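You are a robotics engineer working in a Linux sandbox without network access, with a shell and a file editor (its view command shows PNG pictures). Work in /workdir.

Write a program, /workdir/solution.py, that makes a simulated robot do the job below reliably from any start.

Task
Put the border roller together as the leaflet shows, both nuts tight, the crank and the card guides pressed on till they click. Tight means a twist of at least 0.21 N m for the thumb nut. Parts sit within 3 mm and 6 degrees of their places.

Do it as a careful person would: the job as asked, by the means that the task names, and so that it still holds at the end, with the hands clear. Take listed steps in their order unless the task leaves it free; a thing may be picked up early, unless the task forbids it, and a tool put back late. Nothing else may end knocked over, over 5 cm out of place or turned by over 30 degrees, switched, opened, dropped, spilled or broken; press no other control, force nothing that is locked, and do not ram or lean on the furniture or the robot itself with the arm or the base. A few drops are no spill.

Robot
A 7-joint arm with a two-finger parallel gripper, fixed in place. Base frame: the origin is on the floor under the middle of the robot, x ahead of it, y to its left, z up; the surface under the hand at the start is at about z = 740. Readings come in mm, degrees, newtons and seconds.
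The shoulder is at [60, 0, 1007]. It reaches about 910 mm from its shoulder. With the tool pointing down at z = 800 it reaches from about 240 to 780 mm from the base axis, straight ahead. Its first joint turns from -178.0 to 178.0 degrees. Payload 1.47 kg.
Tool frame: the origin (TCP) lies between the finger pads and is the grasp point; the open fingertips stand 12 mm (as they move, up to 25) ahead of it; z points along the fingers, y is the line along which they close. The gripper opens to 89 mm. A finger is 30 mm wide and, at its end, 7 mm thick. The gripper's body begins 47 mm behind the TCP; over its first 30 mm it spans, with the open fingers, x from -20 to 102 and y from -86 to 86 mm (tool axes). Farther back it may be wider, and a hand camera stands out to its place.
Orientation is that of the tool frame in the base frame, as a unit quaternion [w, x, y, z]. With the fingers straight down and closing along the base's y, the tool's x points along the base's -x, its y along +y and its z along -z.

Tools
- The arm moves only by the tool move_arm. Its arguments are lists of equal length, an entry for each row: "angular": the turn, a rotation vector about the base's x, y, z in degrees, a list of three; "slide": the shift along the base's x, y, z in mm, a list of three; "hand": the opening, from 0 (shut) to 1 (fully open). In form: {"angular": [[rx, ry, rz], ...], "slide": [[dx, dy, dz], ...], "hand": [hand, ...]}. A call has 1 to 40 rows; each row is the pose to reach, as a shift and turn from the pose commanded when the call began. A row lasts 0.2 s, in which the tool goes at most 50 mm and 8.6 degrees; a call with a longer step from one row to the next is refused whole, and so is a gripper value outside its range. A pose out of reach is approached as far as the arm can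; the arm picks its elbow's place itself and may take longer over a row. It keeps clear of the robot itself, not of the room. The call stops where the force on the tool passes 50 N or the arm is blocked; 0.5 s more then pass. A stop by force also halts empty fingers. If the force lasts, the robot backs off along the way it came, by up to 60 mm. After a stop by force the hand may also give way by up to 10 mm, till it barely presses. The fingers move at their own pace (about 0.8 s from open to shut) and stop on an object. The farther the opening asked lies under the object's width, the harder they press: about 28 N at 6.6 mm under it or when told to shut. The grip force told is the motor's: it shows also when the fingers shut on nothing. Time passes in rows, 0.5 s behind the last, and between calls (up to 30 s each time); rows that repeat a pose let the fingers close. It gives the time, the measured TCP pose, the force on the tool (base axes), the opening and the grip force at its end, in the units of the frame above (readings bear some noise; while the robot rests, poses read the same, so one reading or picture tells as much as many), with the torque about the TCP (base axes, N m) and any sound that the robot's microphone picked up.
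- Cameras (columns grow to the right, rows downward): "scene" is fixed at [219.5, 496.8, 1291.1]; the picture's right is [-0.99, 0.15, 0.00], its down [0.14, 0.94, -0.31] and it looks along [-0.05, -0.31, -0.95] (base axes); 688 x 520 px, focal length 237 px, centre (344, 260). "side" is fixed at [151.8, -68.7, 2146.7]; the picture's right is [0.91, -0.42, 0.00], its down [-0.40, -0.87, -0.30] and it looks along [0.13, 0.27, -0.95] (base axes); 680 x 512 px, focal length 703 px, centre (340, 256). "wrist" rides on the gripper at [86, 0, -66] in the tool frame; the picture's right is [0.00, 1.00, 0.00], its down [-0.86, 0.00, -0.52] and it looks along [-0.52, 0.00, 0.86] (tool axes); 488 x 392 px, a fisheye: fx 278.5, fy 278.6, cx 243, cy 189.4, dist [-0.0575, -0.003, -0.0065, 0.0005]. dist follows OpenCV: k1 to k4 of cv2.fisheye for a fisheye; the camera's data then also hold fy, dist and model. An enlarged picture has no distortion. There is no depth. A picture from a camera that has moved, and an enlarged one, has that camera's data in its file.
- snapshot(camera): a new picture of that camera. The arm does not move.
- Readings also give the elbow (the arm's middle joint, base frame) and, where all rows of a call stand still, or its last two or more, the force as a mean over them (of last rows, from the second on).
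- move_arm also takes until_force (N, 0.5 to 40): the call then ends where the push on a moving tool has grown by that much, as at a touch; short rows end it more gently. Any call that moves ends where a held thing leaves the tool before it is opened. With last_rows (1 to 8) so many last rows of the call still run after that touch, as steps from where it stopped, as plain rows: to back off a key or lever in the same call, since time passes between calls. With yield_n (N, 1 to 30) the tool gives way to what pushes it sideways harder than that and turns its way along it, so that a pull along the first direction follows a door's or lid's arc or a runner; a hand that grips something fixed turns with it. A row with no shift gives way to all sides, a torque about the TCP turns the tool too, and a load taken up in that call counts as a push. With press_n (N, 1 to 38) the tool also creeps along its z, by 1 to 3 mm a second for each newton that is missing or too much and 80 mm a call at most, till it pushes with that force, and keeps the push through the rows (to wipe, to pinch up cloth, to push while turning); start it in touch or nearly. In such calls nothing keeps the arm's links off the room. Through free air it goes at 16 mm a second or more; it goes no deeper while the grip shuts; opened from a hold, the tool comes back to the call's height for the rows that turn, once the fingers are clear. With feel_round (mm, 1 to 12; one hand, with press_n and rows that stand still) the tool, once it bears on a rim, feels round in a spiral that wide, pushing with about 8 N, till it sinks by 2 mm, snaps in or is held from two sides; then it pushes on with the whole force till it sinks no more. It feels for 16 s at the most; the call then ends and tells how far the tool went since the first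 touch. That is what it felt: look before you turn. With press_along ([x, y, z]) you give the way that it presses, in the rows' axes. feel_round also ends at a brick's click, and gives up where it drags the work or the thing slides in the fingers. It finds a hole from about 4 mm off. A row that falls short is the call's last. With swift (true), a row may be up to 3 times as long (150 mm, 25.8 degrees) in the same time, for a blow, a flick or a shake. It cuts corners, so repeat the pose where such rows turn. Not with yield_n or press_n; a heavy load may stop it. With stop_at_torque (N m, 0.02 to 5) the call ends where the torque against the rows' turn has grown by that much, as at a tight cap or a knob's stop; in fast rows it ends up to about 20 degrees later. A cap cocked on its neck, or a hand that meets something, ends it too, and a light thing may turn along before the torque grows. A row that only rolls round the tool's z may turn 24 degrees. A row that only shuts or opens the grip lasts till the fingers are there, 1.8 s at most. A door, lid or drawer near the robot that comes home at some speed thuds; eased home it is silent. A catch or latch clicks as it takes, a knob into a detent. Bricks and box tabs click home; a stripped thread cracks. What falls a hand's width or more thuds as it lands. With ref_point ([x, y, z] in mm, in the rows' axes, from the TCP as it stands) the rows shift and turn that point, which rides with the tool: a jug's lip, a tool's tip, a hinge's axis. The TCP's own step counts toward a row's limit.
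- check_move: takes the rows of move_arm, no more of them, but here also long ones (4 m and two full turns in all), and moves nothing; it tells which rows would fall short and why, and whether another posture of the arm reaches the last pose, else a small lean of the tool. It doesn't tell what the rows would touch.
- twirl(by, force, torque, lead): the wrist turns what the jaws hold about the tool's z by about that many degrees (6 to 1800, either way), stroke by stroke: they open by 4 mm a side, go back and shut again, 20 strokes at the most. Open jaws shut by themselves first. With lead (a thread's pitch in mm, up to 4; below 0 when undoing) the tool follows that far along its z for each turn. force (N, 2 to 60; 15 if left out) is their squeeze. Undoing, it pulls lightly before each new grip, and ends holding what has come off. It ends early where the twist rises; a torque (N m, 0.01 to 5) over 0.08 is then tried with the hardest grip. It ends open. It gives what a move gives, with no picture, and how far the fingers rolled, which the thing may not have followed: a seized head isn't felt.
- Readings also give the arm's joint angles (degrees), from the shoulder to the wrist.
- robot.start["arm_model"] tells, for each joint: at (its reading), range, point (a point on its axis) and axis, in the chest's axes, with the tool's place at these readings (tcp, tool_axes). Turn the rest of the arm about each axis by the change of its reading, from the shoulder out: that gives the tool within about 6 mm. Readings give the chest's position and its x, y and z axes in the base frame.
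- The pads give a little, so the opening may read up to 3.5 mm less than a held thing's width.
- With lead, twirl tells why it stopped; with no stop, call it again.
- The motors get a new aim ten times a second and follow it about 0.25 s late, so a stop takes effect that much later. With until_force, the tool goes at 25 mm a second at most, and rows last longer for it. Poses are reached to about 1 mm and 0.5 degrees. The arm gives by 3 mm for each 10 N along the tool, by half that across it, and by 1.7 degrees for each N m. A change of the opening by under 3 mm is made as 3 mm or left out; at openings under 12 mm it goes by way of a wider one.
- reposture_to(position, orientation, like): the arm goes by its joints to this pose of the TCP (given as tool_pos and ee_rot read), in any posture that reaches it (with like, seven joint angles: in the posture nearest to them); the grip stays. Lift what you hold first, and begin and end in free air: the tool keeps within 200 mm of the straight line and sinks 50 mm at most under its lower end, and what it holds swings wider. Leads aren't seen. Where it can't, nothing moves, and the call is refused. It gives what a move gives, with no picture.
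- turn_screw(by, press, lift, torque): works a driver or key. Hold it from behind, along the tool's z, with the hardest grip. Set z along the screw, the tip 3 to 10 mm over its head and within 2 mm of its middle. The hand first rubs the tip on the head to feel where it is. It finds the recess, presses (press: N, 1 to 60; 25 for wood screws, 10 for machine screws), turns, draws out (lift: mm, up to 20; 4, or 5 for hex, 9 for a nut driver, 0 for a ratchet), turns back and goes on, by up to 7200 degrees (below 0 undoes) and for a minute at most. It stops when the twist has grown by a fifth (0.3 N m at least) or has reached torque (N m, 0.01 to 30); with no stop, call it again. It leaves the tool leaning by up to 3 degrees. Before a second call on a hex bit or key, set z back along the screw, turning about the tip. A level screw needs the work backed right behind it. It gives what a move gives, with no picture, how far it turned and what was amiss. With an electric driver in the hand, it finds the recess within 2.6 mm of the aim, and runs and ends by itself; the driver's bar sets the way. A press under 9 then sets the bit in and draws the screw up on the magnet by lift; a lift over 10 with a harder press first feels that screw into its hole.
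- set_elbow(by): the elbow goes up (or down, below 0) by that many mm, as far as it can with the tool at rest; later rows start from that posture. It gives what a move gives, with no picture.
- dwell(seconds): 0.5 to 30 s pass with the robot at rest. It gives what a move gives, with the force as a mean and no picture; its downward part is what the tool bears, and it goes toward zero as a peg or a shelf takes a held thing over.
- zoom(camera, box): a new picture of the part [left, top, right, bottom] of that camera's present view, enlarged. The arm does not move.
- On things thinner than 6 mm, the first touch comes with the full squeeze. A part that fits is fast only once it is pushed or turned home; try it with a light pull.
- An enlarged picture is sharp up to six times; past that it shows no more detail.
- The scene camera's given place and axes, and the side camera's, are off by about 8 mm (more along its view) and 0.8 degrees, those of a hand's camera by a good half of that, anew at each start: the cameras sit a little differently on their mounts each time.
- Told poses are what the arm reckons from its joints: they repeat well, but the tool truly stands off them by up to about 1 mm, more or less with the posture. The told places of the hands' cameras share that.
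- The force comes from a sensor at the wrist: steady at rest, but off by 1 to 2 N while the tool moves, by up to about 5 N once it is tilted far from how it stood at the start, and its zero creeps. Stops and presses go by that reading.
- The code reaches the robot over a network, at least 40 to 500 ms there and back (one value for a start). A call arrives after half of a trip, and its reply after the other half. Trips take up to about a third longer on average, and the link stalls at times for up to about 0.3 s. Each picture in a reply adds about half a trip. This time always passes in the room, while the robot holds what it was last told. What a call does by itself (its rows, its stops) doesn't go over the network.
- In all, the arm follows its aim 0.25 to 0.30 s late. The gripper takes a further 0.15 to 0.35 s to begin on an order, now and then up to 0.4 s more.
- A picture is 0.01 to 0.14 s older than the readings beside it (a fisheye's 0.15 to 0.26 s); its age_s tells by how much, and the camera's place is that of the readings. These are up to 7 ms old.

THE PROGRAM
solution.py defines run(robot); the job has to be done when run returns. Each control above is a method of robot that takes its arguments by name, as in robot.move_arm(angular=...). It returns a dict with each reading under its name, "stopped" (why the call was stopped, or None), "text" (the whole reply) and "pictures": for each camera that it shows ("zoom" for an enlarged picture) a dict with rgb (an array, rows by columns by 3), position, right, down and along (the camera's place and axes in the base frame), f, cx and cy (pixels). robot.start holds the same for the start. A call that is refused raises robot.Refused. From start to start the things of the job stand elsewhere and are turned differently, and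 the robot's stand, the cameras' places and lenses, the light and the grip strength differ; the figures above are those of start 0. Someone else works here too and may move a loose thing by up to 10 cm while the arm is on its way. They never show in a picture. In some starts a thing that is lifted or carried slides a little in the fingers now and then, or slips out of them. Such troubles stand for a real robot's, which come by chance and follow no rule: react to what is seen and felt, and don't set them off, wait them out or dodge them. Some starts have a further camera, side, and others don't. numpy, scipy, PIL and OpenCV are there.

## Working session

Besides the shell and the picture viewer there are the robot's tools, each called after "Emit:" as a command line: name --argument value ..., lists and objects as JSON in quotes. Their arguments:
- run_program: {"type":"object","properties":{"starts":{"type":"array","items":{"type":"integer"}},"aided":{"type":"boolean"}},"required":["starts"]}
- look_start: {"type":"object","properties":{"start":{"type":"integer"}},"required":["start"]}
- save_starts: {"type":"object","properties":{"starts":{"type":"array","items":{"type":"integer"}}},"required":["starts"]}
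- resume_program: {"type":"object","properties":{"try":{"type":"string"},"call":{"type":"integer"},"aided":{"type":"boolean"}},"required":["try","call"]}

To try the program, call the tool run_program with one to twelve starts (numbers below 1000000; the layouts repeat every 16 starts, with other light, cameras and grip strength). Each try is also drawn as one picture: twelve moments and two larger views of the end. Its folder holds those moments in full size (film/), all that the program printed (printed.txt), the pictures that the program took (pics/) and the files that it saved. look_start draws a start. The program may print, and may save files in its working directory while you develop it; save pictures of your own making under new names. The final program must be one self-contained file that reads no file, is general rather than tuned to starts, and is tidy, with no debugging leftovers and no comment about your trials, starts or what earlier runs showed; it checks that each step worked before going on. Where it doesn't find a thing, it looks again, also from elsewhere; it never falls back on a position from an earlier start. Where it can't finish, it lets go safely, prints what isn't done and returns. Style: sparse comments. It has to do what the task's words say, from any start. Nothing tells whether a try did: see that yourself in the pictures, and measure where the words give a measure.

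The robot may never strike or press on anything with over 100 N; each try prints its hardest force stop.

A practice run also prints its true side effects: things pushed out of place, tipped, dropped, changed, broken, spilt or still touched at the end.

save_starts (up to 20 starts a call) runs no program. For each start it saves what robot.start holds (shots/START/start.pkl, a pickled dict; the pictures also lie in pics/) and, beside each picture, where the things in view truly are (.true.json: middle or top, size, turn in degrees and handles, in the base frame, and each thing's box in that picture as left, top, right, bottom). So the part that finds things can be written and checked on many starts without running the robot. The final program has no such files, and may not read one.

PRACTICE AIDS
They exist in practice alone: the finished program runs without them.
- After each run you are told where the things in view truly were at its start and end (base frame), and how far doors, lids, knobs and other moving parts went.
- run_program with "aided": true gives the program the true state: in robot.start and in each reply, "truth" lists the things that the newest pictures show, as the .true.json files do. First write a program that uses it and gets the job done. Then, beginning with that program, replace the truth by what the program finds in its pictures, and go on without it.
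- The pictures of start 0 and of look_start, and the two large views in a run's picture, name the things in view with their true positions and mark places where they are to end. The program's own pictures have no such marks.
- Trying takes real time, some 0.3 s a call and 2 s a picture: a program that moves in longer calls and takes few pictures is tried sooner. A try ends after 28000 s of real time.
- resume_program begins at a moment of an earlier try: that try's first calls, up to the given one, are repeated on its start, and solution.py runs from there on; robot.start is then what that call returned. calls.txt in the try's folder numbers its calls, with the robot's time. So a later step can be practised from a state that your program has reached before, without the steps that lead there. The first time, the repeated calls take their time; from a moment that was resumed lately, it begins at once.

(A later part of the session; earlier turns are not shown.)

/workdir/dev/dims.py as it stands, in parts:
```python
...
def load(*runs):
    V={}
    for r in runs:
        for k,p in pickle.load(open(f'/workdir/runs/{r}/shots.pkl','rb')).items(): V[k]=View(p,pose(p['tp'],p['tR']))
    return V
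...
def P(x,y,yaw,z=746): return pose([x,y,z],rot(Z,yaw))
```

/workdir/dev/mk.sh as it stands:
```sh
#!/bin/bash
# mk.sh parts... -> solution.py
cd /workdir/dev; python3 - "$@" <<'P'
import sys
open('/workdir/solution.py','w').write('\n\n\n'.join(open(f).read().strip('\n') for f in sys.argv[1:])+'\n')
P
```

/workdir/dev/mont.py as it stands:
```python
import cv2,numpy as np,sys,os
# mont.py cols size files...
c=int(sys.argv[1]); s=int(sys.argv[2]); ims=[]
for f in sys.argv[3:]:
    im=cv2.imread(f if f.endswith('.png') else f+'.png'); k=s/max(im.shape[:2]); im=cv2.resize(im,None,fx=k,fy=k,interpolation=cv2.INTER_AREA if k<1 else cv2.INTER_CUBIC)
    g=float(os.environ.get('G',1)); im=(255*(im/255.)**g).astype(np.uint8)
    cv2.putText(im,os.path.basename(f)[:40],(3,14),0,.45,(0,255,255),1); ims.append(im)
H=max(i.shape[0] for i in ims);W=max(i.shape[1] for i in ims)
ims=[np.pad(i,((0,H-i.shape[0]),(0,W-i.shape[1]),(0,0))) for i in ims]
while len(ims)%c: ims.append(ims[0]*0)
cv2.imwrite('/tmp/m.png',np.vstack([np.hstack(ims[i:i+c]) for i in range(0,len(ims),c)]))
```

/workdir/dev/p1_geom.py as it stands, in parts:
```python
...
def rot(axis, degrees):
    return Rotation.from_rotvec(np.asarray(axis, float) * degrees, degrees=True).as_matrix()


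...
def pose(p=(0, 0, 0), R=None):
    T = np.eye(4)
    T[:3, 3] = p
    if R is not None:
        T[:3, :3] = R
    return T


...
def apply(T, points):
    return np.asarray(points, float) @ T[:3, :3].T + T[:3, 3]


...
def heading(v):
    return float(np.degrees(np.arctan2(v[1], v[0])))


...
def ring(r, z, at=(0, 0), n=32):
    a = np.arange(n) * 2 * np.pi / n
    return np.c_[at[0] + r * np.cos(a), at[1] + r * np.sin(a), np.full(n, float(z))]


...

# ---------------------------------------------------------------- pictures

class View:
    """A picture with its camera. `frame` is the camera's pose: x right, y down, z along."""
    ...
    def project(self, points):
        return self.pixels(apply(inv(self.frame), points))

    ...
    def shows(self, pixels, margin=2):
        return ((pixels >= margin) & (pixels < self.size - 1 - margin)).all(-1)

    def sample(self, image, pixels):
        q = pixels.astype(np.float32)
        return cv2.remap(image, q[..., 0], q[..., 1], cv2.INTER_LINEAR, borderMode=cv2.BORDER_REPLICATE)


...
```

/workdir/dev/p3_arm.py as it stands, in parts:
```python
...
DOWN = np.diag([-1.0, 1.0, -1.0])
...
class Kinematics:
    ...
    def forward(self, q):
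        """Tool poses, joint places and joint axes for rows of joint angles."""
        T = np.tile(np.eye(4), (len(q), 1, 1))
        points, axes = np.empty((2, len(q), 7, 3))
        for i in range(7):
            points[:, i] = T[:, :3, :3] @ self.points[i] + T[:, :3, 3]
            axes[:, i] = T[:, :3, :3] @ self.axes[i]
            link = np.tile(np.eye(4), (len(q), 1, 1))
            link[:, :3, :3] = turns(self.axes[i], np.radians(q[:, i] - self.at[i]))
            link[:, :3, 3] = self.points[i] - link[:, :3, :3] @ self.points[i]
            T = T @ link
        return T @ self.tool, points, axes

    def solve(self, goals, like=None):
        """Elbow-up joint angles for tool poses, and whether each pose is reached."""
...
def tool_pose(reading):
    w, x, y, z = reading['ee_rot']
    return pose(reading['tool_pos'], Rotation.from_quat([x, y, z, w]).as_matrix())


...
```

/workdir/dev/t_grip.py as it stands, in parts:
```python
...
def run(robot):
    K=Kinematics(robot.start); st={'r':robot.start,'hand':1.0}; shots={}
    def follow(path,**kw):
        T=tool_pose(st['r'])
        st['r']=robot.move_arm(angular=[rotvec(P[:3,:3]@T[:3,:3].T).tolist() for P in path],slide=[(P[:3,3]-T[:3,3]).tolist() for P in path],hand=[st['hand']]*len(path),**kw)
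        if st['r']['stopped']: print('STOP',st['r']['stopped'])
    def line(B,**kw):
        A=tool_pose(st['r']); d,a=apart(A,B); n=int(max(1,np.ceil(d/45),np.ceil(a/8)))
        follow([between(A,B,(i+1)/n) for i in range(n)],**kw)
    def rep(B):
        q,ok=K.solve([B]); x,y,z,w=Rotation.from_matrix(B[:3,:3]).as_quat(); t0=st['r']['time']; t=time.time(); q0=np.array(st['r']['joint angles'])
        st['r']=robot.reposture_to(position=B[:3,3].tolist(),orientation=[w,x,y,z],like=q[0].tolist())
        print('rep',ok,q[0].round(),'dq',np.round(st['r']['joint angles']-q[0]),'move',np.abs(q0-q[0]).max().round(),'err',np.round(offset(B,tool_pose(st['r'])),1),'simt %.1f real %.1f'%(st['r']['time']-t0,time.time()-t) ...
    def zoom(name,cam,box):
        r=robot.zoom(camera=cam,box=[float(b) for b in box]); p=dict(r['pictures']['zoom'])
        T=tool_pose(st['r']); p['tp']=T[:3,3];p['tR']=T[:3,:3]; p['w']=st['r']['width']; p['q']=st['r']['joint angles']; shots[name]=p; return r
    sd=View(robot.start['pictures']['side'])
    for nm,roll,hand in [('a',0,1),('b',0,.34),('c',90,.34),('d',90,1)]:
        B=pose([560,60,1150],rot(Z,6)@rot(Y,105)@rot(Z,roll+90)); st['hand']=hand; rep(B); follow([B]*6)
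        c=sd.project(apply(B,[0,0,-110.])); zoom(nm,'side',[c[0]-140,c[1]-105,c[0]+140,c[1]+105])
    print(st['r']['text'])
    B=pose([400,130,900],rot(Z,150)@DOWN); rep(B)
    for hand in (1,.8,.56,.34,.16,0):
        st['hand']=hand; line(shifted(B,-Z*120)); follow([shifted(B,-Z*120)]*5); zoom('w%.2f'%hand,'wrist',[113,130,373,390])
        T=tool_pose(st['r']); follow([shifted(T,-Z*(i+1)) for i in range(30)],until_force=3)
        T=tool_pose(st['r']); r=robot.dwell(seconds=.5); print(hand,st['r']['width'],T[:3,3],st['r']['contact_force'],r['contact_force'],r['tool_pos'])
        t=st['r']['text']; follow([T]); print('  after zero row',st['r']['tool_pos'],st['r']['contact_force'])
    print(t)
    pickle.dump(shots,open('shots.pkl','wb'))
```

View /tmp/m.png

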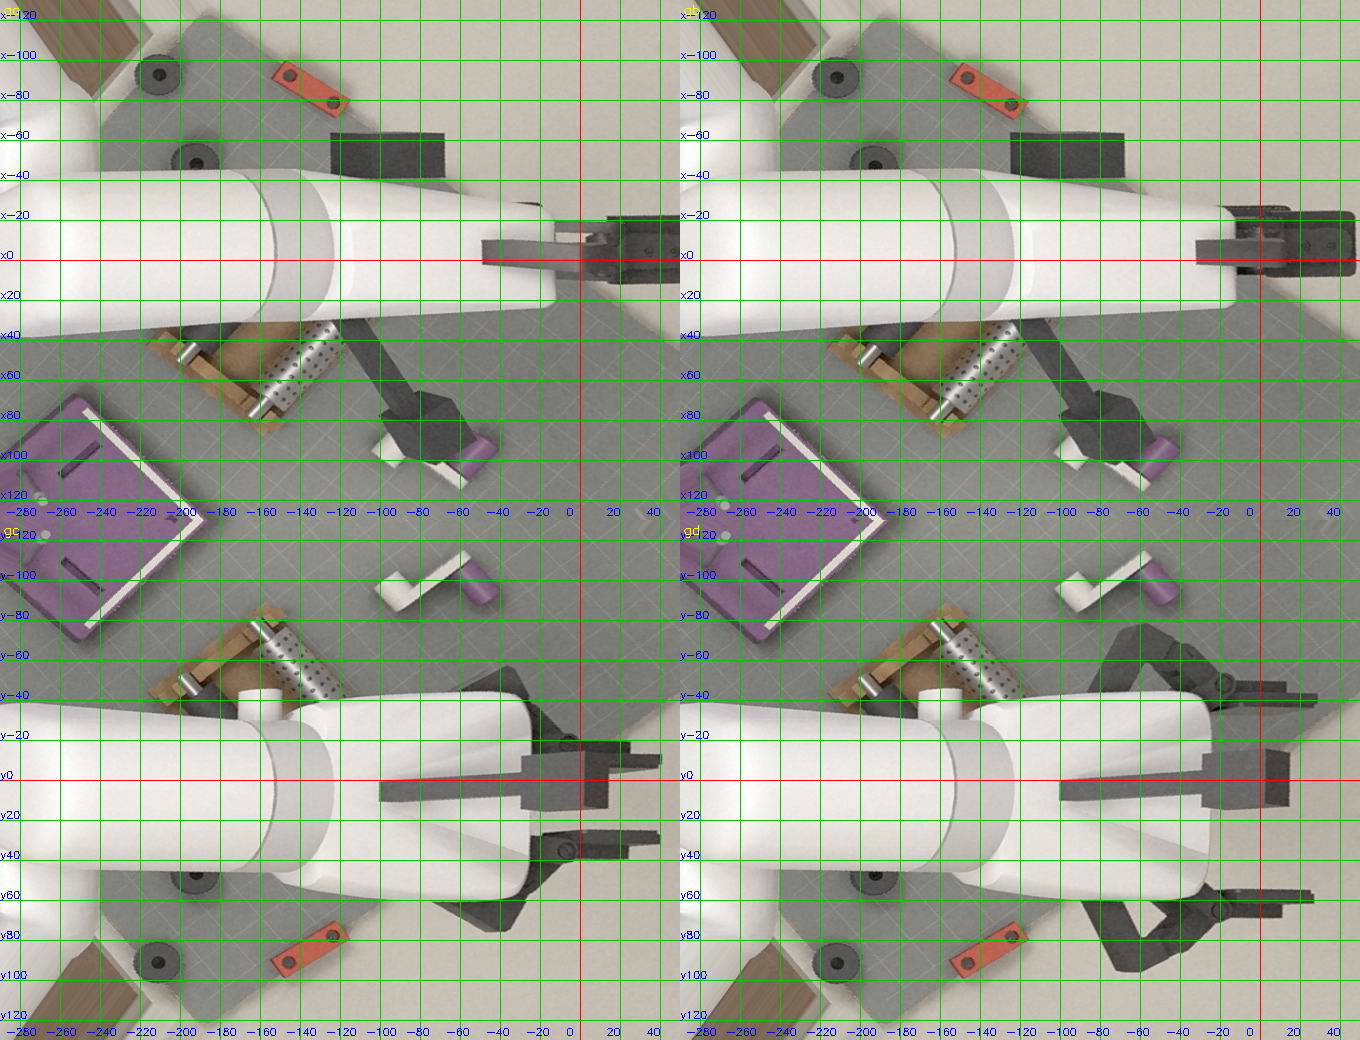

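```bash
cd /workdir; cat > dev/t_survey.py <<'E'
import pickle,time
def run(robot):
    K=Kinematics(robot.start); st={'r':robot.start}; shots={}
    def rep(B):
        q,ok=K.solve([B]); q0=np.array(st['r']['joint angles']); n=int(np.ceil(max(abs(q[0,0]-q0[0])/45,np.abs(q[0]-q0).max()/120)))
        for i in range(1,n+1):
            qq=q0+(q[0]-q0)*i/n; P=B if i==n else K.forward(qq[None])[0][0]
            x,y,z,w=Rotation.from_matrix(P[:3,:3]).as_quat()
            st['r']=robot.reposture_to(position=P[:3,3].tolist(),orientation=[w,x,y,z],like=qq.tolist())
            if st['r']['stopped']: print(st['r']['stopped'])
    def look(pt,dist,yaw,elev):
        R=rot(Z,yaw)@rot(Y,elev-58.85)@DOWN
        return pose(np.array(pt)-R@np.array([-0.5173,0,0.8558])*dist-R@np.array([86,0,-66.]),R)
    def keep(name,r,cam):
        p=dict(r['pictures'][cam]); T=tool_pose(st['r']); p['tp']=T[:3,3];p['tR']=T[:3,:3]; p['w']=st['r']['width']; shots[name]=p
    b=[t for t in robot.start['truth'] if t['name']=='roller base'][0]; c=np.array(b['centre']); az=heading(c-K.shoulder)
    for i,a in enumerate((-56,-28,0,28,56)):
        rep(look(np.r_[K.shoulder[:2],746]+rot(Z,az+a)@[480,0,0],400,az+a+180,100))
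        keep(f's_{i}',robot.snapshot(camera='wrist'),'wrist')
        keep(f'z_{i}',robot.zoom(camera='wrist',box=[93,5,393,305]),'zoom')
    for i,(yaw,elev) in enumerate([(30,62),(100,50),(140,80),(215,85),(265,55),(330,70)]):
        B=look([c[0],c[1],785],280,az+yaw,elev)
        if not K.solve([B])[1][0]: print('no ik',i); continue
        rep(B); keep(f'c_{i}',robot.zoom(camera='wrist',box=[131,77,355,301]),'zoom')
    pickle.dump(shots,open('shots.pkl','wb')); pickle.dump(robot.start,open('start.pkl','wb'))
E
dev/mk.sh p1_geom.py p3_arm.py t_survey.py
```

```text
(no output)
```

Emit:
run_program --starts '[1,2,4,6,10,12,13,15]' --aided true

```text
start 1: the program ran to its end; ended at 35 s after 30 calls; force stops 0; side effects: none; picture: runs/008_start1/film.png
truly, at the start (base frame, mm): roller base middle [376.0, 348.0, 798.0], turned -45.0 degrees; bearing block middle [271.0, 442.0, 759.0], turned -80.0 degrees; bearing block middle [140.0, 609.0, 759.0], turned 59.0 degrees; bearing block middle [67.0, 413.0, 759.0], turned -156.0 degrees; bearing block middle [190.0, 421.0, 759.0], turned -128.0 degrees; pressure pad middle [314.0, 168.0, 750.0], turned -69.0 degrees; pressure pad middle [492.0, 78.0, 750.0], turned 138.0 degrees; plain roller middle [520.0, 138.0, 766.0], turned 45.0 degrees; dotted roller middle [568.0, 175.0, 766.0], turned 45.0 degrees; feed table middle [253.0, 269.0, 766.0], turned 107.0 degrees; exit table middle [53.0, 552.0, 763.0], turned 135.0 degrees; top bridge middle [259.0, 606.0, 752.0], turned -28.0 degrees; card guide middle [611.0, 306.0, 753.0], turned 123.0 degrees; card guide middle [367.0, 467.0, 753.0], turned -69.0 degrees; thumb nut middle [465.0, 21.0, 755.0], turned 161.0 degrees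; thumb nut middle [588.0, -19.0, 749.0], turned 74.0 degrees
truly, at the end (base frame, mm): roller base middle [376.0, 348.0, 798.0], turned -45.0 degrees; bearing block middle [271.0, 442.0, 759.0], turned -80.0 degrees; bearing block middle [140.0, 609.0, 759.0], turned 59.0 degrees; bearing block middle [67.0, 413.0, 759.0], turned -156.0 degrees; bearing block middle [190.0, 421.0, 759.0], turned -128.0 degrees; pressure pad middle [314.0, 168.0, 750.0], turned -69.0 degrees; pressure pad middle [492.0, 78.0, 750.0], turned 138.0 degrees; plain roller middle [520.0, 138.0, 766.0], turned 45.0 degrees; dotted roller middle [568.0, 175.0, 766.0], turned 45.0 degrees; feed table middle [253.0, 269.0, 766.0], turned 107.0 degrees; exit table middle [53.0, 552.0, 763.0], turned 135.0 degrees; top bridge middle [259.0, 606.0, 752.0], turned -28.0 degrees; card guide middle [611.0, 306.0, 753.0], turned 123.0 degrees; card guide middle [367.0, 467.0, 753.0], turned -69.0 degrees; thumb nut middle [465.0, 21.0, 755.0], turned 161.0 degrees; thumb nut middle [588.0, -19.0, 749.0], turned 74.0 degrees

start 2: the program ran to its end; ended at 38 s after 31 calls; force stops 0; side effects: none; picture: runs/008_start2/film.png
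truly, at the start (base frame, mm): roller base middle [433.0, 336.0, 798.0], turned 134.0 degrees; bearing block middle [397.0, 525.0, 759.0], turned -98.0 degrees; bearing block middle [72.0, 589.0, 758.0], turned 70.0 degrees; bearing block middle [125.0, 426.0, 759.0], turned 148.0 degrees; bearing block middle [116.0, 519.0, 759.0], turned 35.0 degrees; pressure pad middle [415.0, 166.0, 750.0], turned -50.0 degrees; pressure pad middle [692.0, 112.0, 750.0], turned -79.0 degrees; plain roller middle [544.0, 156.0, 766.0], turned 46.0 degrees; dotted roller middle [592.0, 193.0, 766.0], turned 46.0 degrees; feed table middle [245.0, 380.0, 766.0], turned 135.0 degrees; exit table middle [237.0, 533.0, 766.0], turned -29.0 degrees; top bridge middle [278.0, 656.0, 752.0], turned -97.0 degrees; card guide middle [321.0, 363.0, 753.0], turned 112.0 degrees; card guide middle [367.0, 570.0, 753.0], turned -13.0 degrees; thumb nut middle [711.0, 248.0, 755.0], turned -38.0 degrees; thumb nut middle [566.0, -17.0, 755.0], turned -34.0 degrees
truly, at the end (base frame, mm): roller base middle [433.0, 336.0, 798.0], turned 134.0 degrees; bearing block middle [397.0, 525.0, 759.0], turned -98.0 degrees; bearing block middle [72.0, 589.0, 758.0], turned 70.0 degrees; bearing block middle [125.0, 426.0, 759.0], turned 148.0 degrees; bearing block middle [116.0, 519.0, 759.0], turned 35.0 degrees; pressure pad middle [415.0, 166.0, 750.0], turned -50.0 degrees; pressure pad middle [692.0, 112.0, 750.0], turned -79.0 degrees; plain roller middle [544.0, 156.0, 766.0], turned 46.0 degrees; dotted roller middle [592.0, 193.0, 766.0], turned 46.0 degrees; feed table middle [245.0, 380.0, 766.0], turned 135.0 degrees; exit table middle [237.0, 533.0, 766.0], turned -29.0 degrees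; top bridge middle [278.0, 656.0, 752.0], turned -97.0 degrees; card guide middle [321.0, 363.0, 753.0], turned 112.0 degrees; card guide middle [367.0, 570.0, 753.0], turned -13.0 degrees; thumb nut middle [711.0, 248.0, 755.0], turned -38.0 degrees; thumb nut middle [566.0, -17.0, 755.0], turned -34.0 degrees

start 4: the program ran to its end; ended at 32 s after 29 calls; force stops 0; side effects: none; picture: runs/008_start4/film.png
truly, at the start (base frame, mm): roller base middle [514.0, 330.0, 798.0], turned -47.0 degrees; bearing block middle [498.0, 165.0, 759.0], turned -134.0 degrees; bearing block middle [218.0, 554.0, 759.0], turned -145.0 degrees; bearing block middle [269.0, 433.0, 759.0], turned 113.0 degrees; bearing block middle [187.0, 483.0, 759.0], turned 57.0 degrees; pressure pad middle [711.0, 307.0, 750.0], turned 18.0 degrees; pressure pad middle [607.0, 60.0, 750.0], turned -173.0 degrees; plain roller middle [651.0, 116.0, 766.0], turned 43.0 degrees; dotted roller middle [701.0, 151.0, 766.0], turned 43.0 degrees; feed table middle [404.0, 410.0, 766.0], turned -146.0 degrees; exit table middle [341.0, 487.0, 766.0], turned 66.0 degrees; top bridge middle [431.0, 621.0, 752.0], turned -143.0 degrees; card guide middle [516.0, 467.0, 753.0], turned -73.0 degrees; card guide middle [452.0, 216.0, 753.0], turned 141.0 degrees; thumb nut middle [828.0, 183.0, 755.0], turned 64.0 degrees; thumb nut middle [627.0, -3.0, 755.0], turned -104.0 degrees
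truly, at the end (base frame, mm): roller base middle [514.0, 330.0, 798.0], turned -47.0 degrees; bearing block middle [498.0, 165.0, 759.0], turned -134.0 degrees; bearing block middle [218.0, 554.0, 759.0], turned -145.0 degrees; bearing block middle [269.0, 433.0, 759.0], turned 113.0 degrees; bearing block middle [187.0, 483.0, 759.0], turned 57.0 degrees; pressure pad middle [711.0, 307.0, 750.0], turned 18.0 degrees; pressure pad middle [607.0, 60.0, 750.0], turned -173.0 degrees; plain roller middle [651.0, 116.0, 766.0], turned 43.0 degrees; dotted roller middle [701.0, 151.0, 766.0], turned 43.0 degrees; feed table middle [404.0, 410.0, 766.0], turned -146.0 degrees; exit table middle [341.0, 487.0, 766.0], turned 66.0 degrees; top bridge middle [431.0, 621.0, 752.0], turned -143.0 degrees; card guide middle [516.0, 467.0, 753.0], turned -73.0 degrees; card guide middle [452.0, 216.0, 753.0], turned 141.0 degrees; thumb nut middle [828.0, 183.0, 755.0], turned 64.0 degrees; thumb nut middle [627.0, -3.0, 755.0], turned -104.0 degrees

start 6: the program crashed; ended at 3 s after 2 calls; force stops 0; side effects: none; picture: runs/008_start6/film.png
truly, at the start (base frame, mm): roller base middle [408.0, -111.0, 798.0], turned -24.0 degrees; bearing block middle [348.0, 86.0, 759.0], turned -9.0 degrees; bearing block middle [435.0, 179.0, 759.0], turned 67.0 degrees; bearing block middle [274.0, 167.0, 759.0], turned -63.0 degrees; bearing block middle [347.0, 164.0, 759.0], turned -169.0 degrees; pressure pad middle [371.0, 21.0, 750.0], turned 95.0 degrees; pressure pad middle [425.0, -440.0, 750.0], turned -83.0 degrees; plain roller middle [392.0, -322.0, 766.0], turned 1.0 degrees; dotted roller middle [452.0, -330.0, 766.0], turned 1.0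 degrees; feed table middle [436.0, 78.0, 766.0], turned -87.0 degrees; exit table middle [399.0, 283.0, 766.0], turned -21.0 degrees; top bridge middle [511.0, 169.0, 752.0], turned 84.0 degrees; card guide middle [582.0, -140.0, 753.0], turned 9.0 degrees; card guide middle [517.0, 38.0, 753.0], turned 17.0 degrees; thumb nut middle [307.0, -298.0, 755.0], turned -172.0 degrees; thumb nut middle [478.0, -465.0, 755.0], turned -90.0 degrees
truly, at the end (base frame, mm): roller base middle [408.0, -111.0, 798.0], turned -24.0 degrees; bearing block middle [348.0, 86.0, 759.0], turned -9.0 degrees; bearing block middle [435.0, 179.0, 759.0], turned 67.0 degrees; bearing block middle [274.0, 167.0, 759.0], turned -63.0 degrees; bearing block middle [347.0, 164.0, 759.0], turned -169.0 degrees; pressure pad middle [371.0, 21.0, 750.0], turned 95.0 degrees; pressure pad middle [425.0, -440.0, 750.0], turned -83.0 degrees; plain roller middle [392.0, -322.0, 766.0], turned 1.0 degrees; dotted roller middle [452.0, -330.0, 766.0], turned 1.0 degrees; feed table middle [436.0, 78.0, 766.0], turned -87.0 degrees; exit table middle [399.0, 283.0, 766.0], turned -21.0 degrees; top bridge middle [511.0, 169.0, 752.0], turned 84.0 degrees; card guide middle [582.0, -140.0, 753.0], turned 9.0 degrees; card guide middle [517.0, 38.0, 753.0], turned 17.0 degrees; thumb nut middle [307.0, -298.0, 755.0], turned -172.0 degrees; thumb nut middle [478.0, -465.0, 755.0], turned -90.0 degrees
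Traceback (most recent call last):
  File "solution.py", line 388, in run
    rep(look(np.r_[K.shoulder[:2],746]+rot(Z,az+a)@[480,0,0],400,az+a+180,100))
    ~~~^^^^^^^^^^^^^^^^^^^^^^^^^^^^^^^^^^^^^^^^^^^^^^^^^^^^^^^^^^^^^^^^^^^^^^^^
  File "solution.py", line 379, in rep
    st['r']=robot.reposture_to(position=P[:3,3].tolist(),orientation=[w,x,y,z],like=qq.tolist())
            ~~~~~~~~~~~~~~~~~~^^^^^^^^^^^^^^^^^^^^^^^^^^^^^^^^^^^^^^^^^^^^^^^^^^^^^^^^^^^^^^^^^^
Refused: it found no way there; nothing moved

start 10: the program ran to its end; ended at 33 s after 29 calls; force stops 0; side effects: none; picture: runs/008_start10/film.png
truly, at the start (base frame, mm): roller base middle [451.0, 383.0, 798.0], turned -46.0 degrees; bearing block middle [407.0, 243.0, 759.0], turned -166.0 degrees; bearing block middle [164.0, 434.0, 759.0], turned -28.0 degrees; bearing block middle [220.0, 666.0, 759.0], turned -20.0 degrees; bearing block middle [115.0, 538.0, 759.0], turned 32.0 degrees; pressure pad middle [290.0, 349.0, 750.0], turned -151.0 degrees; pressure pad middle [655.0, 13.0, 747.0], turned -48.0 degrees; plain roller middle [593.0, 172.0, 766.0], turned 44.0 degrees; dotted roller middle [642.0, 208.0, 766.0], turned 44.0 degrees; feed table middle [343.0, 465.0, 766.0], turned 76.0 degrees; exit table middle [298.0, 545.0, 766.0], turned -125.0 degrees; top bridge middle [369.0, 697.0, 752.0], turned -63.0 degrees; card guide middle [543.0, 333.0, 753.0], turned 142.0 degrees; card guide middle [459.0, 525.0, 753.0], turned -61.0 degrees; thumb nut middle [579.0, 1.0, 755.0], turned -46.0 degrees; thumb nut middle [754.0, 222.0, 755.0], turned -50.0 degrees
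truly, at the end (base frame, mm): roller base middle [451.0, 383.0, 798.0], turned -46.0 degrees; bearing block middle [407.0, 243.0, 759.0], turned -166.0 degrees; bearing block middle [164.0, 434.0, 759.0], turned -28.0 degrees; bearing block middle [220.0, 666.0, 759.0], turned -20.0 degrees; bearing block middle [115.0, 538.0, 759.0], turned 32.0 degrees; pressure pad middle [290.0, 349.0, 750.0], turned -151.0 degrees; pressure pad middle [655.0, 13.0, 747.0], turned -48.0 degrees; plain roller middle [593.0, 172.0, 766.0], turned 44.0 degrees; dotted roller middle [642.0, 208.0, 766.0], turned 44.0 degrees; feed table middle [343.0, 465.0, 766.0], turned 76.0 degrees; exit table middle [298.0, 545.0, 766.0], turned -125.0 degrees; top bridge middle [369.0, 697.0, 752.0], turned -63.0 degrees; card guide middle [543.0, 333.0, 753.0], turned 142.0 degrees; card guide middle [459.0, 525.0, 753.0], turned -61.0 degrees; thumb nut middle [579.0, 1.0, 755.0], turned -46.0 degrees; thumb nut middle [754.0, 222.0, 755.0], turned -50.0 degrees

start 12: the program crashed; ended at 4 s after 3 calls; force stops 0; side effects: none; picture: runs/008_start12/film.png
truly, at the start (base frame, mm): roller base middle [507.0, 203.0, 798.0], turned -143.0 degrees; bearing block middle [430.0, 82.0, 759.0], turned 59.0 degrees; bearing block middle [276.0, 405.0, 759.0], turned -151.0 degrees; bearing block middle [155.0, 313.0, 759.0], turned -38.0 degrees; bearing block middle [193.0, 432.0, 759.0], turned -141.0 degrees; pressure pad middle [231.0, 223.0, 750.0], turned -160.0 degrees; pressure pad middle [695.0, -109.0, 750.0], turned 179.0 degrees; plain roller middle [611.0, 16.0, 766.0], turned 43.0 degrees; dotted roller middle [661.0, 51.0, 766.0], turned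 43.0 degrees; feed table middle [331.0, 317.0, 766.0], turned -126.0 degrees; exit table middle [236.0, 488.0, 766.0], turned 78.0 degrees; top bridge middle [406.0, 456.0, 752.0], turned -6.0 degrees; card guide middle [413.0, 157.0, 753.0], turned 71.0 degrees; card guide middle [339.0, 101.0, 753.0], turned 106.0 degrees; thumb nut middle [714.0, 63.0, 755.0], turned 43.0 degrees; thumb nut middle [771.0, -30.0, 755.0], turned -119.0 degrees
truly, at the end (base frame, mm): roller base middle [507.0, 203.0, 798.0], turned -143.0 degrees; bearing block middle [430.0, 82.0, 759.0], turned 59.0 degrees; bearing block middle [276.0, 405.0, 759.0], turned -151.0 degrees; bearing block middle [155.0, 313.0, 759.0], turned -38.0 degrees; bearing block middle [193.0, 432.0, 759.0], turned -141.0 degrees; pressure pad middle [231.0, 223.0, 750.0], turned -160.0 degrees; pressure pad middle [695.0, -109.0, 750.0], turned 179.0 degrees; plain roller middle [611.0, 16.0, 766.0], turned 43.0 degrees; dotted roller middle [661.0, 51.0, 766.0], turned 43.0 degrees; feed table middle [331.0, 317.0, 766.0], turned -126.0 degrees; exit table middle [236.0, 488.0, 766.0], turned 78.0 degrees; top bridge middle [406.0, 456.0, 752.0], turned -6.0 degrees; card guide middle [413.0, 157.0, 753.0], turned 71.0 degrees; card guide middle [339.0, 101.0, 753.0], turned 106.0 degrees; thumb nut middle [714.0, 63.0, 755.0], turned 43.0 degrees; thumb nut middle [771.0, -30.0, 755.0], turned -119.0 degrees
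Traceback (most recent call last):
  File "solution.py", line 388, in run
    rep(look(np.r_[K.shoulder[:2],746]+rot(Z,az+a)@[480,0,0],400,az+a+180,100))
    ~~~^^^^^^^^^^^^^^^^^^^^^^^^^^^^^^^^^^^^^^^^^^^^^^^^^^^^^^^^^^^^^^^^^^^^^^^^
  File "solution.py", line 379, in rep
    st['r']=robot.reposture_to(position=P[:3,3].tolist(),orientation=[w,x,y,z],like=qq.tolist())
            ~~~~~~~~~~~~~~~~~~^^^^^^^^^^^^^^^^^^^^^^^^^^^^^^^^^^^^^^^^^^^^^^^^^^^^^^^^^^^^^^^^^^
Refused: it found no way there; nothing moved

start 13: the program crashed; ended at 3 s after 2 calls; force stops 0; side effects: none; picture: runs/008_start13/film.png
truly, at the start (base frame, mm): roller base middle [457.0, -111.0, 798.0], turned -90.0 degrees; bearing block middle [328.0, -219.0, 759.0], turned 123.0 degrees; bearing block middle [372.0, 62.0, 759.0], turned 42.0 degrees; bearing block middle [335.0, 274.0, 758.0], turned -47.0 degrees; bearing block middle [270.0, 165.0, 759.0], turned 14.0 degrees; pressure pad middle [583.0, -237.0, 750.0], turned 149.0 degrees; pressure pad middle [398.0, -488.0, 750.0], turned 160.0 degrees; plain roller middle [411.0, -361.0, 766.0], turned 0.0 degrees; dotted roller middle [471.0, -370.0, 766.0], turned 0.0 degrees; feed table middle [282.0, -32.0, 766.0], turned 98.0 degrees; exit table middle [447.0, 172.0, 766.0], turned 100.0 degrees; top bridge middle [629.0, 130.0, 752.0], turned 3.0 degrees; card guide middle [516.0, -292.0, 753.0], turned 135.0 degrees; card guide middle [524.0, 18.0, 753.0], turned -34.0 degrees; thumb nut middle [298.0, -444.0, 755.0], turned -137.0 degrees; thumb nut middle [503.0, -483.0, 755.0], turned -119.0 degrees
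truly, at the end (base frame, mm): roller base middle [457.0, -111.0, 798.0], turned -90.0 degrees; bearing block middle [328.0, -219.0, 759.0], turned 123.0 degrees; bearing block middle [372.0, 62.0, 759.0], turned 42.0 degrees; bearing block middle [335.0, 274.0, 758.0], turned -47.0 degrees; bearing block middle [270.0, 165.0, 759.0], turned 14.0 degrees; pressure pad middle [583.0, -237.0, 750.0], turned 149.0 degrees; pressure pad middle [398.0, -488.0, 750.0], turned 160.0 degrees; plain roller middle [411.0, -361.0, 766.0], turned 0.0 degrees; dotted roller middle [471.0, -370.0, 766.0], turned 0.0 degrees; feed table middle [282.0, -32.0, 766.0], turned 98.0 degrees; exit table middle [447.0, 172.0, 766.0], turned 100.0 degrees; top bridge middle [629.0, 130.0, 752.0], turned 3.0 degrees; card guide middle [516.0, -292.0, 753.0], turned 135.0 degrees; card guide middle [524.0, 18.0, 753.0], turned -34.0 degrees; thumb nut middle [298.0, -444.0, 755.0], turned -137.0 degrees; thumb nut middle [503.0, -483.0, 755.0], turned -119.0 degrees
Traceback (most recent call last):
  File "solution.py", line 388, in run
    rep(look(np.r_[K.shoulder[:2],746]+rot(Z,az+a)@[480,0,0],400,az+a+180,100))
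    ~~~^^^^^^^^^^^^^^^^^^^^^^^^^^^^^^^^^^^^^^^^^^^^^^^^^^^^^^^^^^^^^^^^^^^^^^^^
  File "solution.py", line 379, in rep
    st['r']=robot.reposture_to(position=P[:3,3].tolist(),orientation=[w,x,y,z],like=qq.tolist())
            ~~~~~~~~~~~~~~~~~~^^^^^^^^^^^^^^^^^^^^^^^^^^^^^^^^^^^^^^^^^^^^^^^^^^^^^^^^^^^^^^^^^^
Refused: it found no way there; nothing moved

start 15: the program ran to its end; ended at 39 s after 30 calls; force stops 0; side effects: none; picture: runs/008_start15/film.png
truly, at the start (base frame, mm): roller base middle [513.0, 298.0, 798.0], turned -80.0 degrees; bearing block middle [593.0, 540.0, 759.0], turned -116.0 degrees; bearing block middle [307.0, 516.0, 759.0], turned 31.0 degrees; bearing block middle [187.0, 550.0, 758.0], turned 161.0 degrees; bearing block middle [366.0, 635.0, 759.0], turned -59.0 degrees; pressure pad middle [703.0, 329.0, 750.0], turned -60.0 degrees; pressure pad middle [656.0, -11.0, 750.0], turned -176.0 degrees; plain roller middle [689.0, 144.0, 766.0], turned 42.0 degrees; dotted roller middle [739.0, 179.0, 766.0], turned 42.0 degrees; feed table middle [436.0, 477.0, 766.0], turned 102.0 degrees; exit table middle [236.0, 689.0, 760.0], turned -144.0 degrees; top bridge middle [462.0, 580.0, 752.0], turned -48.0 degrees; card guide middle [654.0, 340.0, 753.0], turned 172.0 degrees; card guide middle [396.0, 385.0, 753.0], turned 17.0 degrees; thumb nut middle [814.0, 84.0, 755.0], turned 78.0 degrees; thumb nut middle [749.0, 42.0, 755.0], turned 54.0 degrees
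truly, at the end (base frame, mm): roller base middle [513.0, 298.0, 798.0], turned -80.0 degrees; bearing block middle [593.0, 540.0, 759.0], turned -116.0 degrees; bearing block middle [307.0, 516.0, 759.0], turned 31.0 degrees; bearing block middle [187.0, 550.0, 758.0], turned 161.0 degrees; bearing block middle [366.0, 635.0, 759.0], turned -59.0 degrees; pressure pad middle [703.0, 329.0, 750.0], turned -60.0 degrees; pressure pad middle [656.0, -11.0, 750.0], turned -176.0 degrees; plain roller middle [689.0, 144.0, 766.0], turned 42.0 degrees; dotted roller middle [739.0, 179.0, 766.0], turned 42.0 degrees; feed table middle [436.0, 477.0, 766.0], turned 102.0 degrees; exit table middle [236.0, 689.0, 760.0], turned -144.0 degrees; top bridge middle [462.0, 580.0, 752.0], turned -48.0 degrees; card guide middle [654.0, 340.0, 753.0], turned 172.0 degrees; card guide middle [396.0, 385.0, 753.0], turned 17.0 degrees; thumb nut middle [814.0, 84.0, 755.0], turned 78.0 degrees; thumb nut middle [749.0, 42.0, 755.0], turned 54.0 degrees
```

```bash
ls /workdir/runs
```

```text
002_start1
003_start0
004_start0
005_start0
006_start0
007_start0
008_start1
008_start10
008_start12
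008_start13
008_start15
008_start2
008_start4
008_start6
```

```bash
cd /workdir; cat runs/008_start6/calls.txt runs/008_start12/calls.txt; cat > /tmp/a.py <<'E'
import pickle,time,sys
sys.path.insert(0,'/workdir')
from solution import *
np.set_printoptions(suppress=True,linewidth=150)
def look(pt,dist,yaw,elev):
    R=rot(Z,yaw)@rot(Y,elev-58.85)@DOWN
    return pose(np.array(pt)-R@np.array([-0.5173,0,0.8558])*dist-R@np.array([86,0,-66.]),R)
for i,c in ((6,[408,-111,0]),(12,[507,203,0]),(13,[457,-111,0]),(1,[376,348,0])):
    s=pickle.load(open(f'shots/{i}/start.pkl','rb')); K=Kinematics(s); az=heading(c-K.shoulder)
    B=look(np.r_[K.shoulder[:2],746]+rot(Z,az-56)@[480,0,0],400,az-56+180,100)
    q,ok=K.solve([B]); q0=np.array(s['joint angles']); print(i,q0,q.round(),ok,B[:3,3].round())
    n=int(np.ceil(max(abs(q[0,0]-q0[0])/45,np.abs(q[0]-q0).max()/120)))
    print(K.forward(q0+(q[0]-q0)*np.linspace(0,1,n+1)[:,None])[0][:,:3,3].round().tolist())
E
python3 /tmp/a.py; python3 - <<'E'
import pickle,cv2
for s in (15,10):
    S=pickle.load(open(f'/workdir/runs/008_start{s}/shots.pkl','rb'))
    for k,p in S.items(): cv2.imwrite(f'/tmp/{k}_{s}.png',p['rgb'][...,::-1])
E
cd /tmp; python3 /workdir/dev/mont.py 4 488 s_0_15 s_2_15 s_4_15 s_0_10 z_0_15 z_2_15 z_4_15 z_0_10
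```

```text
1 2.4 s reposture_to
1 1.8 s reposture_to
2 3.7 s reposture_to
6 [-42.  -14.9  17.3 118.1   4.5  76.1 153.8] [[-74. -45.  -0. 161.   0.  23.  -0.]] [ True] [ 169. -374. 1034.]
[[436.0, -155.0, 1050.0], [325.0, -308.0, 1039.0], [169.0, -374.0, 1034.0]]
12 [  80.7  -57.7  -45.9  118.4  -38.9  105.2 -140.1] [[-32. -46.   0. 161.  -0.  23.   0.]] [ True] [ 392. -204. 1034.]
[[392.0, -18.0, 1096.0], [390.0, -24.0, 1114.0], [414.0, -75.0, 1089.0], [392.0, -204.0, 1034.0]]
13 [-89.7 -45.8  50.3 107.1  34.5 103.6 139.4] [[-72. -46.  -0. 161.  -0.  23.   0.]] [ True] [ 183. -369. 1034.]
[[427.0, -36.0, 1130.0], [309.0, -274.0, 1121.0], [183.0, -369.0, 1034.0]]
1 [-34.6 -29.9  15.9 127.7   7.9  81.2 158. ] [[ -8. -46.  -0. 161.   0.  23.  -0.]] [ True] [ 445.  -56. 1034.]
[[384.0, -80.0, 1064.0], [423.0, -84.0, 1040.0], [445.0, -56.0, 1034.0]]
```

View /tmp/m.png

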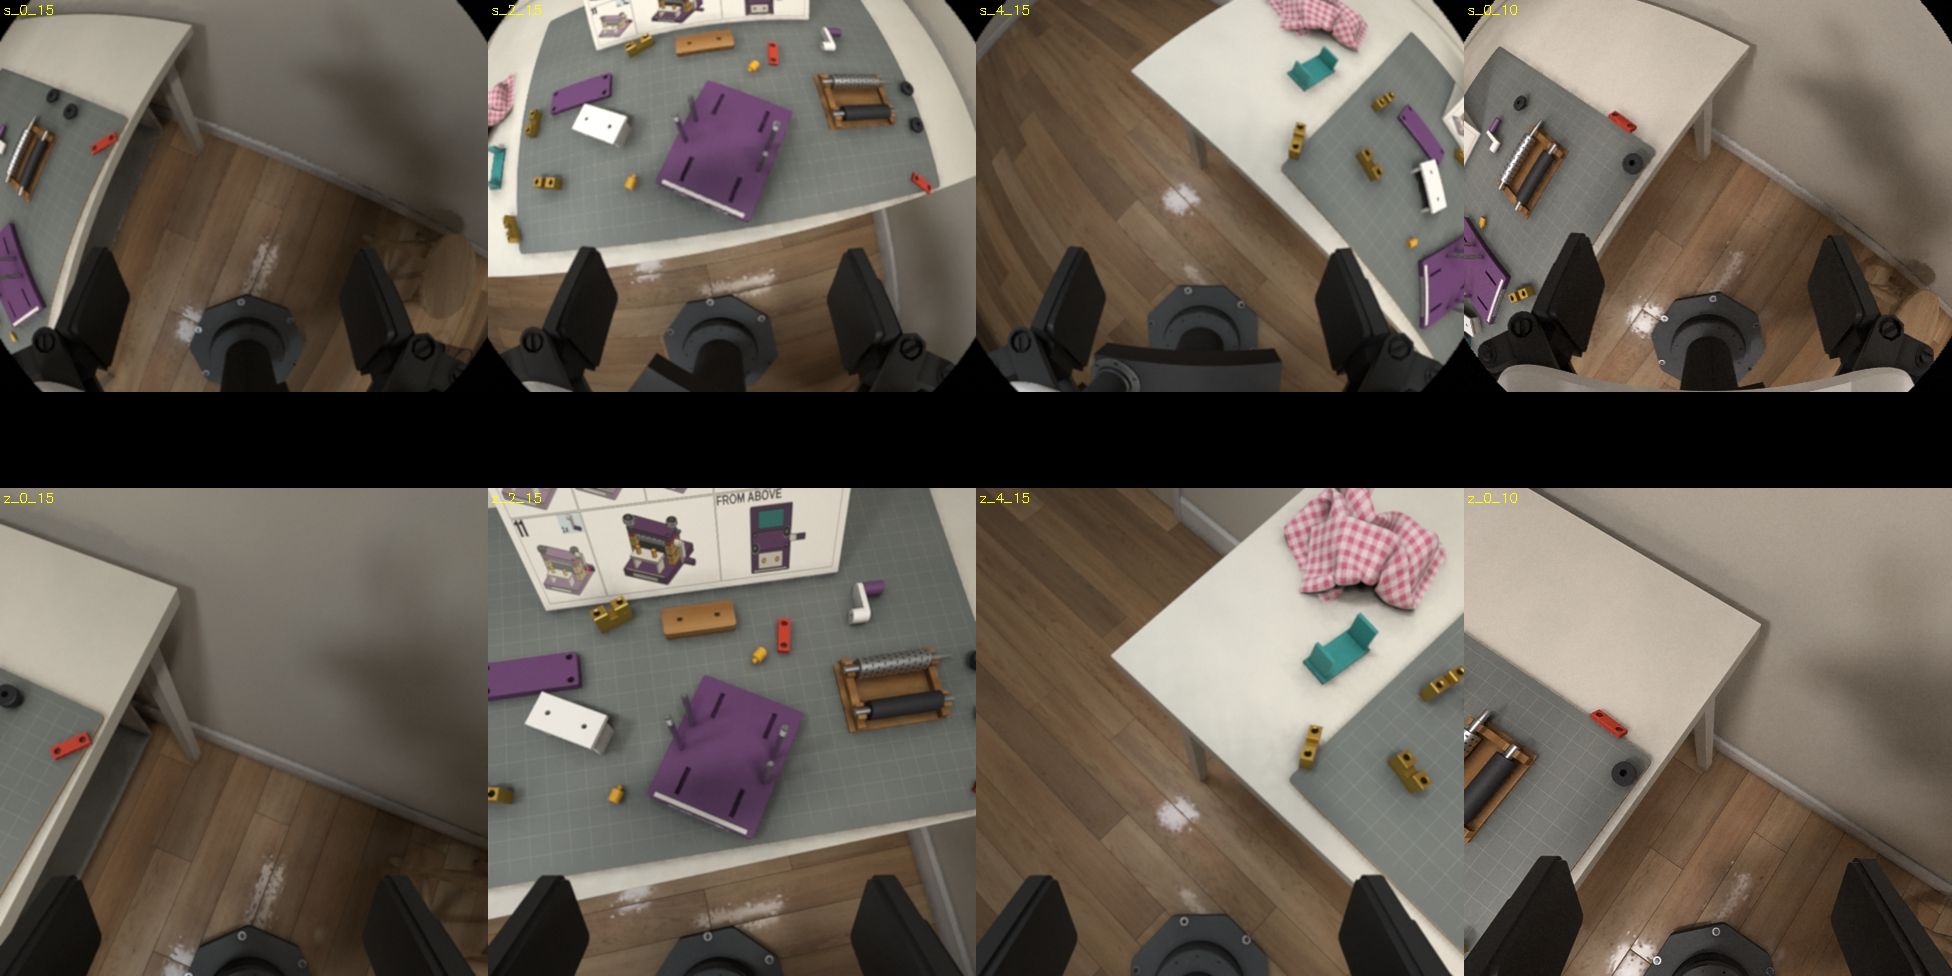

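```bash
cd /workdir; cat > /tmp/a.py <<'E'
import sys,json; sys.path.insert(0,'/workdir/dev')
from dims import *
from scipy.optimize import least_squares
np.set_printoptions(suppress=True,linewidth=170,precision=2)
j=json.load(open('runs/003_start0/pics/001_zoom.json')); j['rgb']=np.zeros((512,680,3)); v=View(j)
px=np.array([[80,10],[630,185],[500,502],[28,340.]])
def cs(x):
    T=P(x[0],x[1],x[2],747); w,d,h=x[3:]; return apply(T,[[-w/2,d,h],[w/2,d,h],[w/2,0,0],[-w/2,0,0]])
r=least_squares(lambda x:(v.project(cs(x))-px).ravel(),[500,450,-45,400,100,300]); print(r.x,r.fun)
for s in (1,2,4,10,15):
    V=load(f'008_start{s}'); st=pickle.load(open(f'runs/008_start{s}/start.pkl','rb')); print('start',s)
    ms=[]
    for k in ['s_1','s_2','z_2','s_3','c_0','c_2','c_4']:
        if k not in V: continue
        v=V[k]; b=[t for t in st['truth'] if t['name']=='roller base'][0]
        ringp=np.array(b['centre'])*[1,1,0]+ring(125,746,n=200); q=v.project(ringp); q=q[v.shows(q)]
        m=np.median(v.sample(v.rgb,q[None])[0],0); ms.append(m)
    print(np.array(ms).round().astype(int).tolist())
    v=V['z_2'];m=ms[2]; out={}
    for k,m in (('s_1',ms[0]),('s_2',ms[1]),('s_3',ms[3])):
      v=V[k]
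      for t in st['truth']:
        p=np.array(t['centre']); p[2]=t['foot_top_z'][1]-2
        if t['name']=='roller base': p[2]=764
        if t['name']=='thumb nut': p[0]+=9
        q=v.project(p[None])
        if v.shows(q,20)[0] and q[0,1]<230:
            c=v.sample(v.rgb,q[None])[0,0]/m; h=cv2.cvtColor(c.astype(np.float32)[None,None],cv2.COLOR_RGB2HSV)[0,0]; out.setdefault(t['name'],[]).append(h)
    print('  '+' | '.join(f"{k[:6]} h{np.min(a,0)[0]:.0f}-{np.max(a,0)[0]:.0f} s{np.min(a,0)[1]:.2f}-{np.max(a,0)[1]:.2f} v{np.min(a,0)[2]:.1f}-{np.max(a,0)[2]:.1f}" for k,a in out.items()))
E
python3 /tmp/a.py
```

```text
[496.73 451.73 -45.22 422.56 150.35 262.3 ] [ 0.14 -0.29  0.04  0.35 -0.02 -0.46 -0.18  0.4 ]
start 1
[[80, 80, 79], [94, 96, 88], [94, 94, 89], [84, 82, 73], [84, 84, 83], [86, 87, 85], [81, 81, 73]]
  roller h278-293 s0.36-0.46 v1.0-1.2 | pressu h5-5 s0.68-0.68 v2.0-2.0 | plain  h247-267 s0.11-0.12 v0.5-0.5 | dotted h269-320 s0.04-0.06 v0.9-1.0 | card g h38-40 s0.68-0.76 v1.9-2.4 | thumb  h310-310 s0.07-0.07 v0.5-0.5 | bearin h37-39 s0.58-0.68 v1.0-1.9 | exit t h191-197 s0.53-0.55 v1.6-1.7 | top br h275-285 s0.42-0.46 v1.3-1.4
start 2
[[74, 73, 67], [79, 81, 74], [78, 80, 74], [70, 71, 64], [70, 72, 64], [75, 77, 70], [66, 67, 58]]
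  roller h286-290 s0.36-0.43 v0.8-1.1 | pressu h5-7 s0.73-0.74 v1.6-1.7 | plain  h228-266 s0.06-0.06 v0.4-0.5 | dotted h230-328 s0.04-0.08 v1.3-2.2 | thumb  h232-257 s0.08-0.13 v0.3-0.4 | bearin h37-51 s0.42-0.77 v1.2-2.9 | exit t h183-185 s0.47-0.53 v1.6-1.6 | top br h285-291 s0.38-0.40 v1.2-1.3 | card g h36-38 s0.66-0.70 v1.1-2.2
start 4
[[90, 88, 85], [108, 106, 98], [108, 108, 99], [98, 97, 90], [88, 86, 81], [100, 99, 92], [88, 87, 79]]
  roller h288-295 s0.37-0.41 v0.9-1.1 | bearin h38-42 s0.53-0.70 v0.9-2.0 | pressu h6-7 s0.69-0.72 v1.6-1.8 | plain  h216-220 s0.03-0.04 v0.5-0.6 | dotted h16-197 s0.03-0.03 v0.8-2.4 | card g h38-42 s0.65-0.90 v1.3-2.2 | thumb  h186-301 s0.03-0.12 v0.2-0.5 | feed t h301-305 s0.02-0.03 v2.2-2.2 | exit t h183-184 s0.54-0.56 v1.4-1.5 | top br h289-290 s0.40-0.42 v1.1-1.1
start 10
[[98, 91, 92], [113, 110, 105], [113, 110, 106], [114, 110, 106], [114, 110, 99], [110, 106, 99], [111, 109, 98]]
  roller h291-292 s0.33-0.40 v0.9-1.1 | pressu h6-7 s0.66-0.72 v1.4-1.6 | plain  h88-301 s0.01-0.03 v0.5-0.5 | dotted h112-333 s0.03-0.04 v1.2-1.4 | card g h38-73 s0.11-0.68 v1.0-1.7 | thumb  h171-283 s0.04-0.07 v0.1-0.4 | bearin h36-58 s0.22-0.93 v0.6-2.2 | feed t h213-220 s0.03-0.03 v2.2-2.2 | exit t h181-182 s0.48-0.53 v1.4-1.5 | top br h293-293 s0.36-0.38 v1.1-1.2
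start 15
[[117, 118, 114], [123, 126, 120], [108, 110, 104], [114, 115, 110], [113, 116, 111], [110, 112, 108], [109, 111, 105]]
  roller h293-317 s0.09-0.39 v0.7-1.0 | pressu h6-13 s0.21-0.74 v0.8-1.7 | plain  h316-317 s0.02-0.04 v0.5-0.6 | dotted h280-351 s0.01-0.03 v1.1-2.0 | card g h28-39 s0.18-0.75 v0.7-1.9 | thumb  h267-324 s0.03-0.08 v0.3-0.4 | bearin h37-41 s0.60-0.87 v0.7-1.4 | feed t h276-342 s0.03-0.03 v2.1-2.1 | top br h293-294 s0.38-0.39 v1.0-1.0 | exit t h183-183 s0.54-0.54 v1.2-1.2
```

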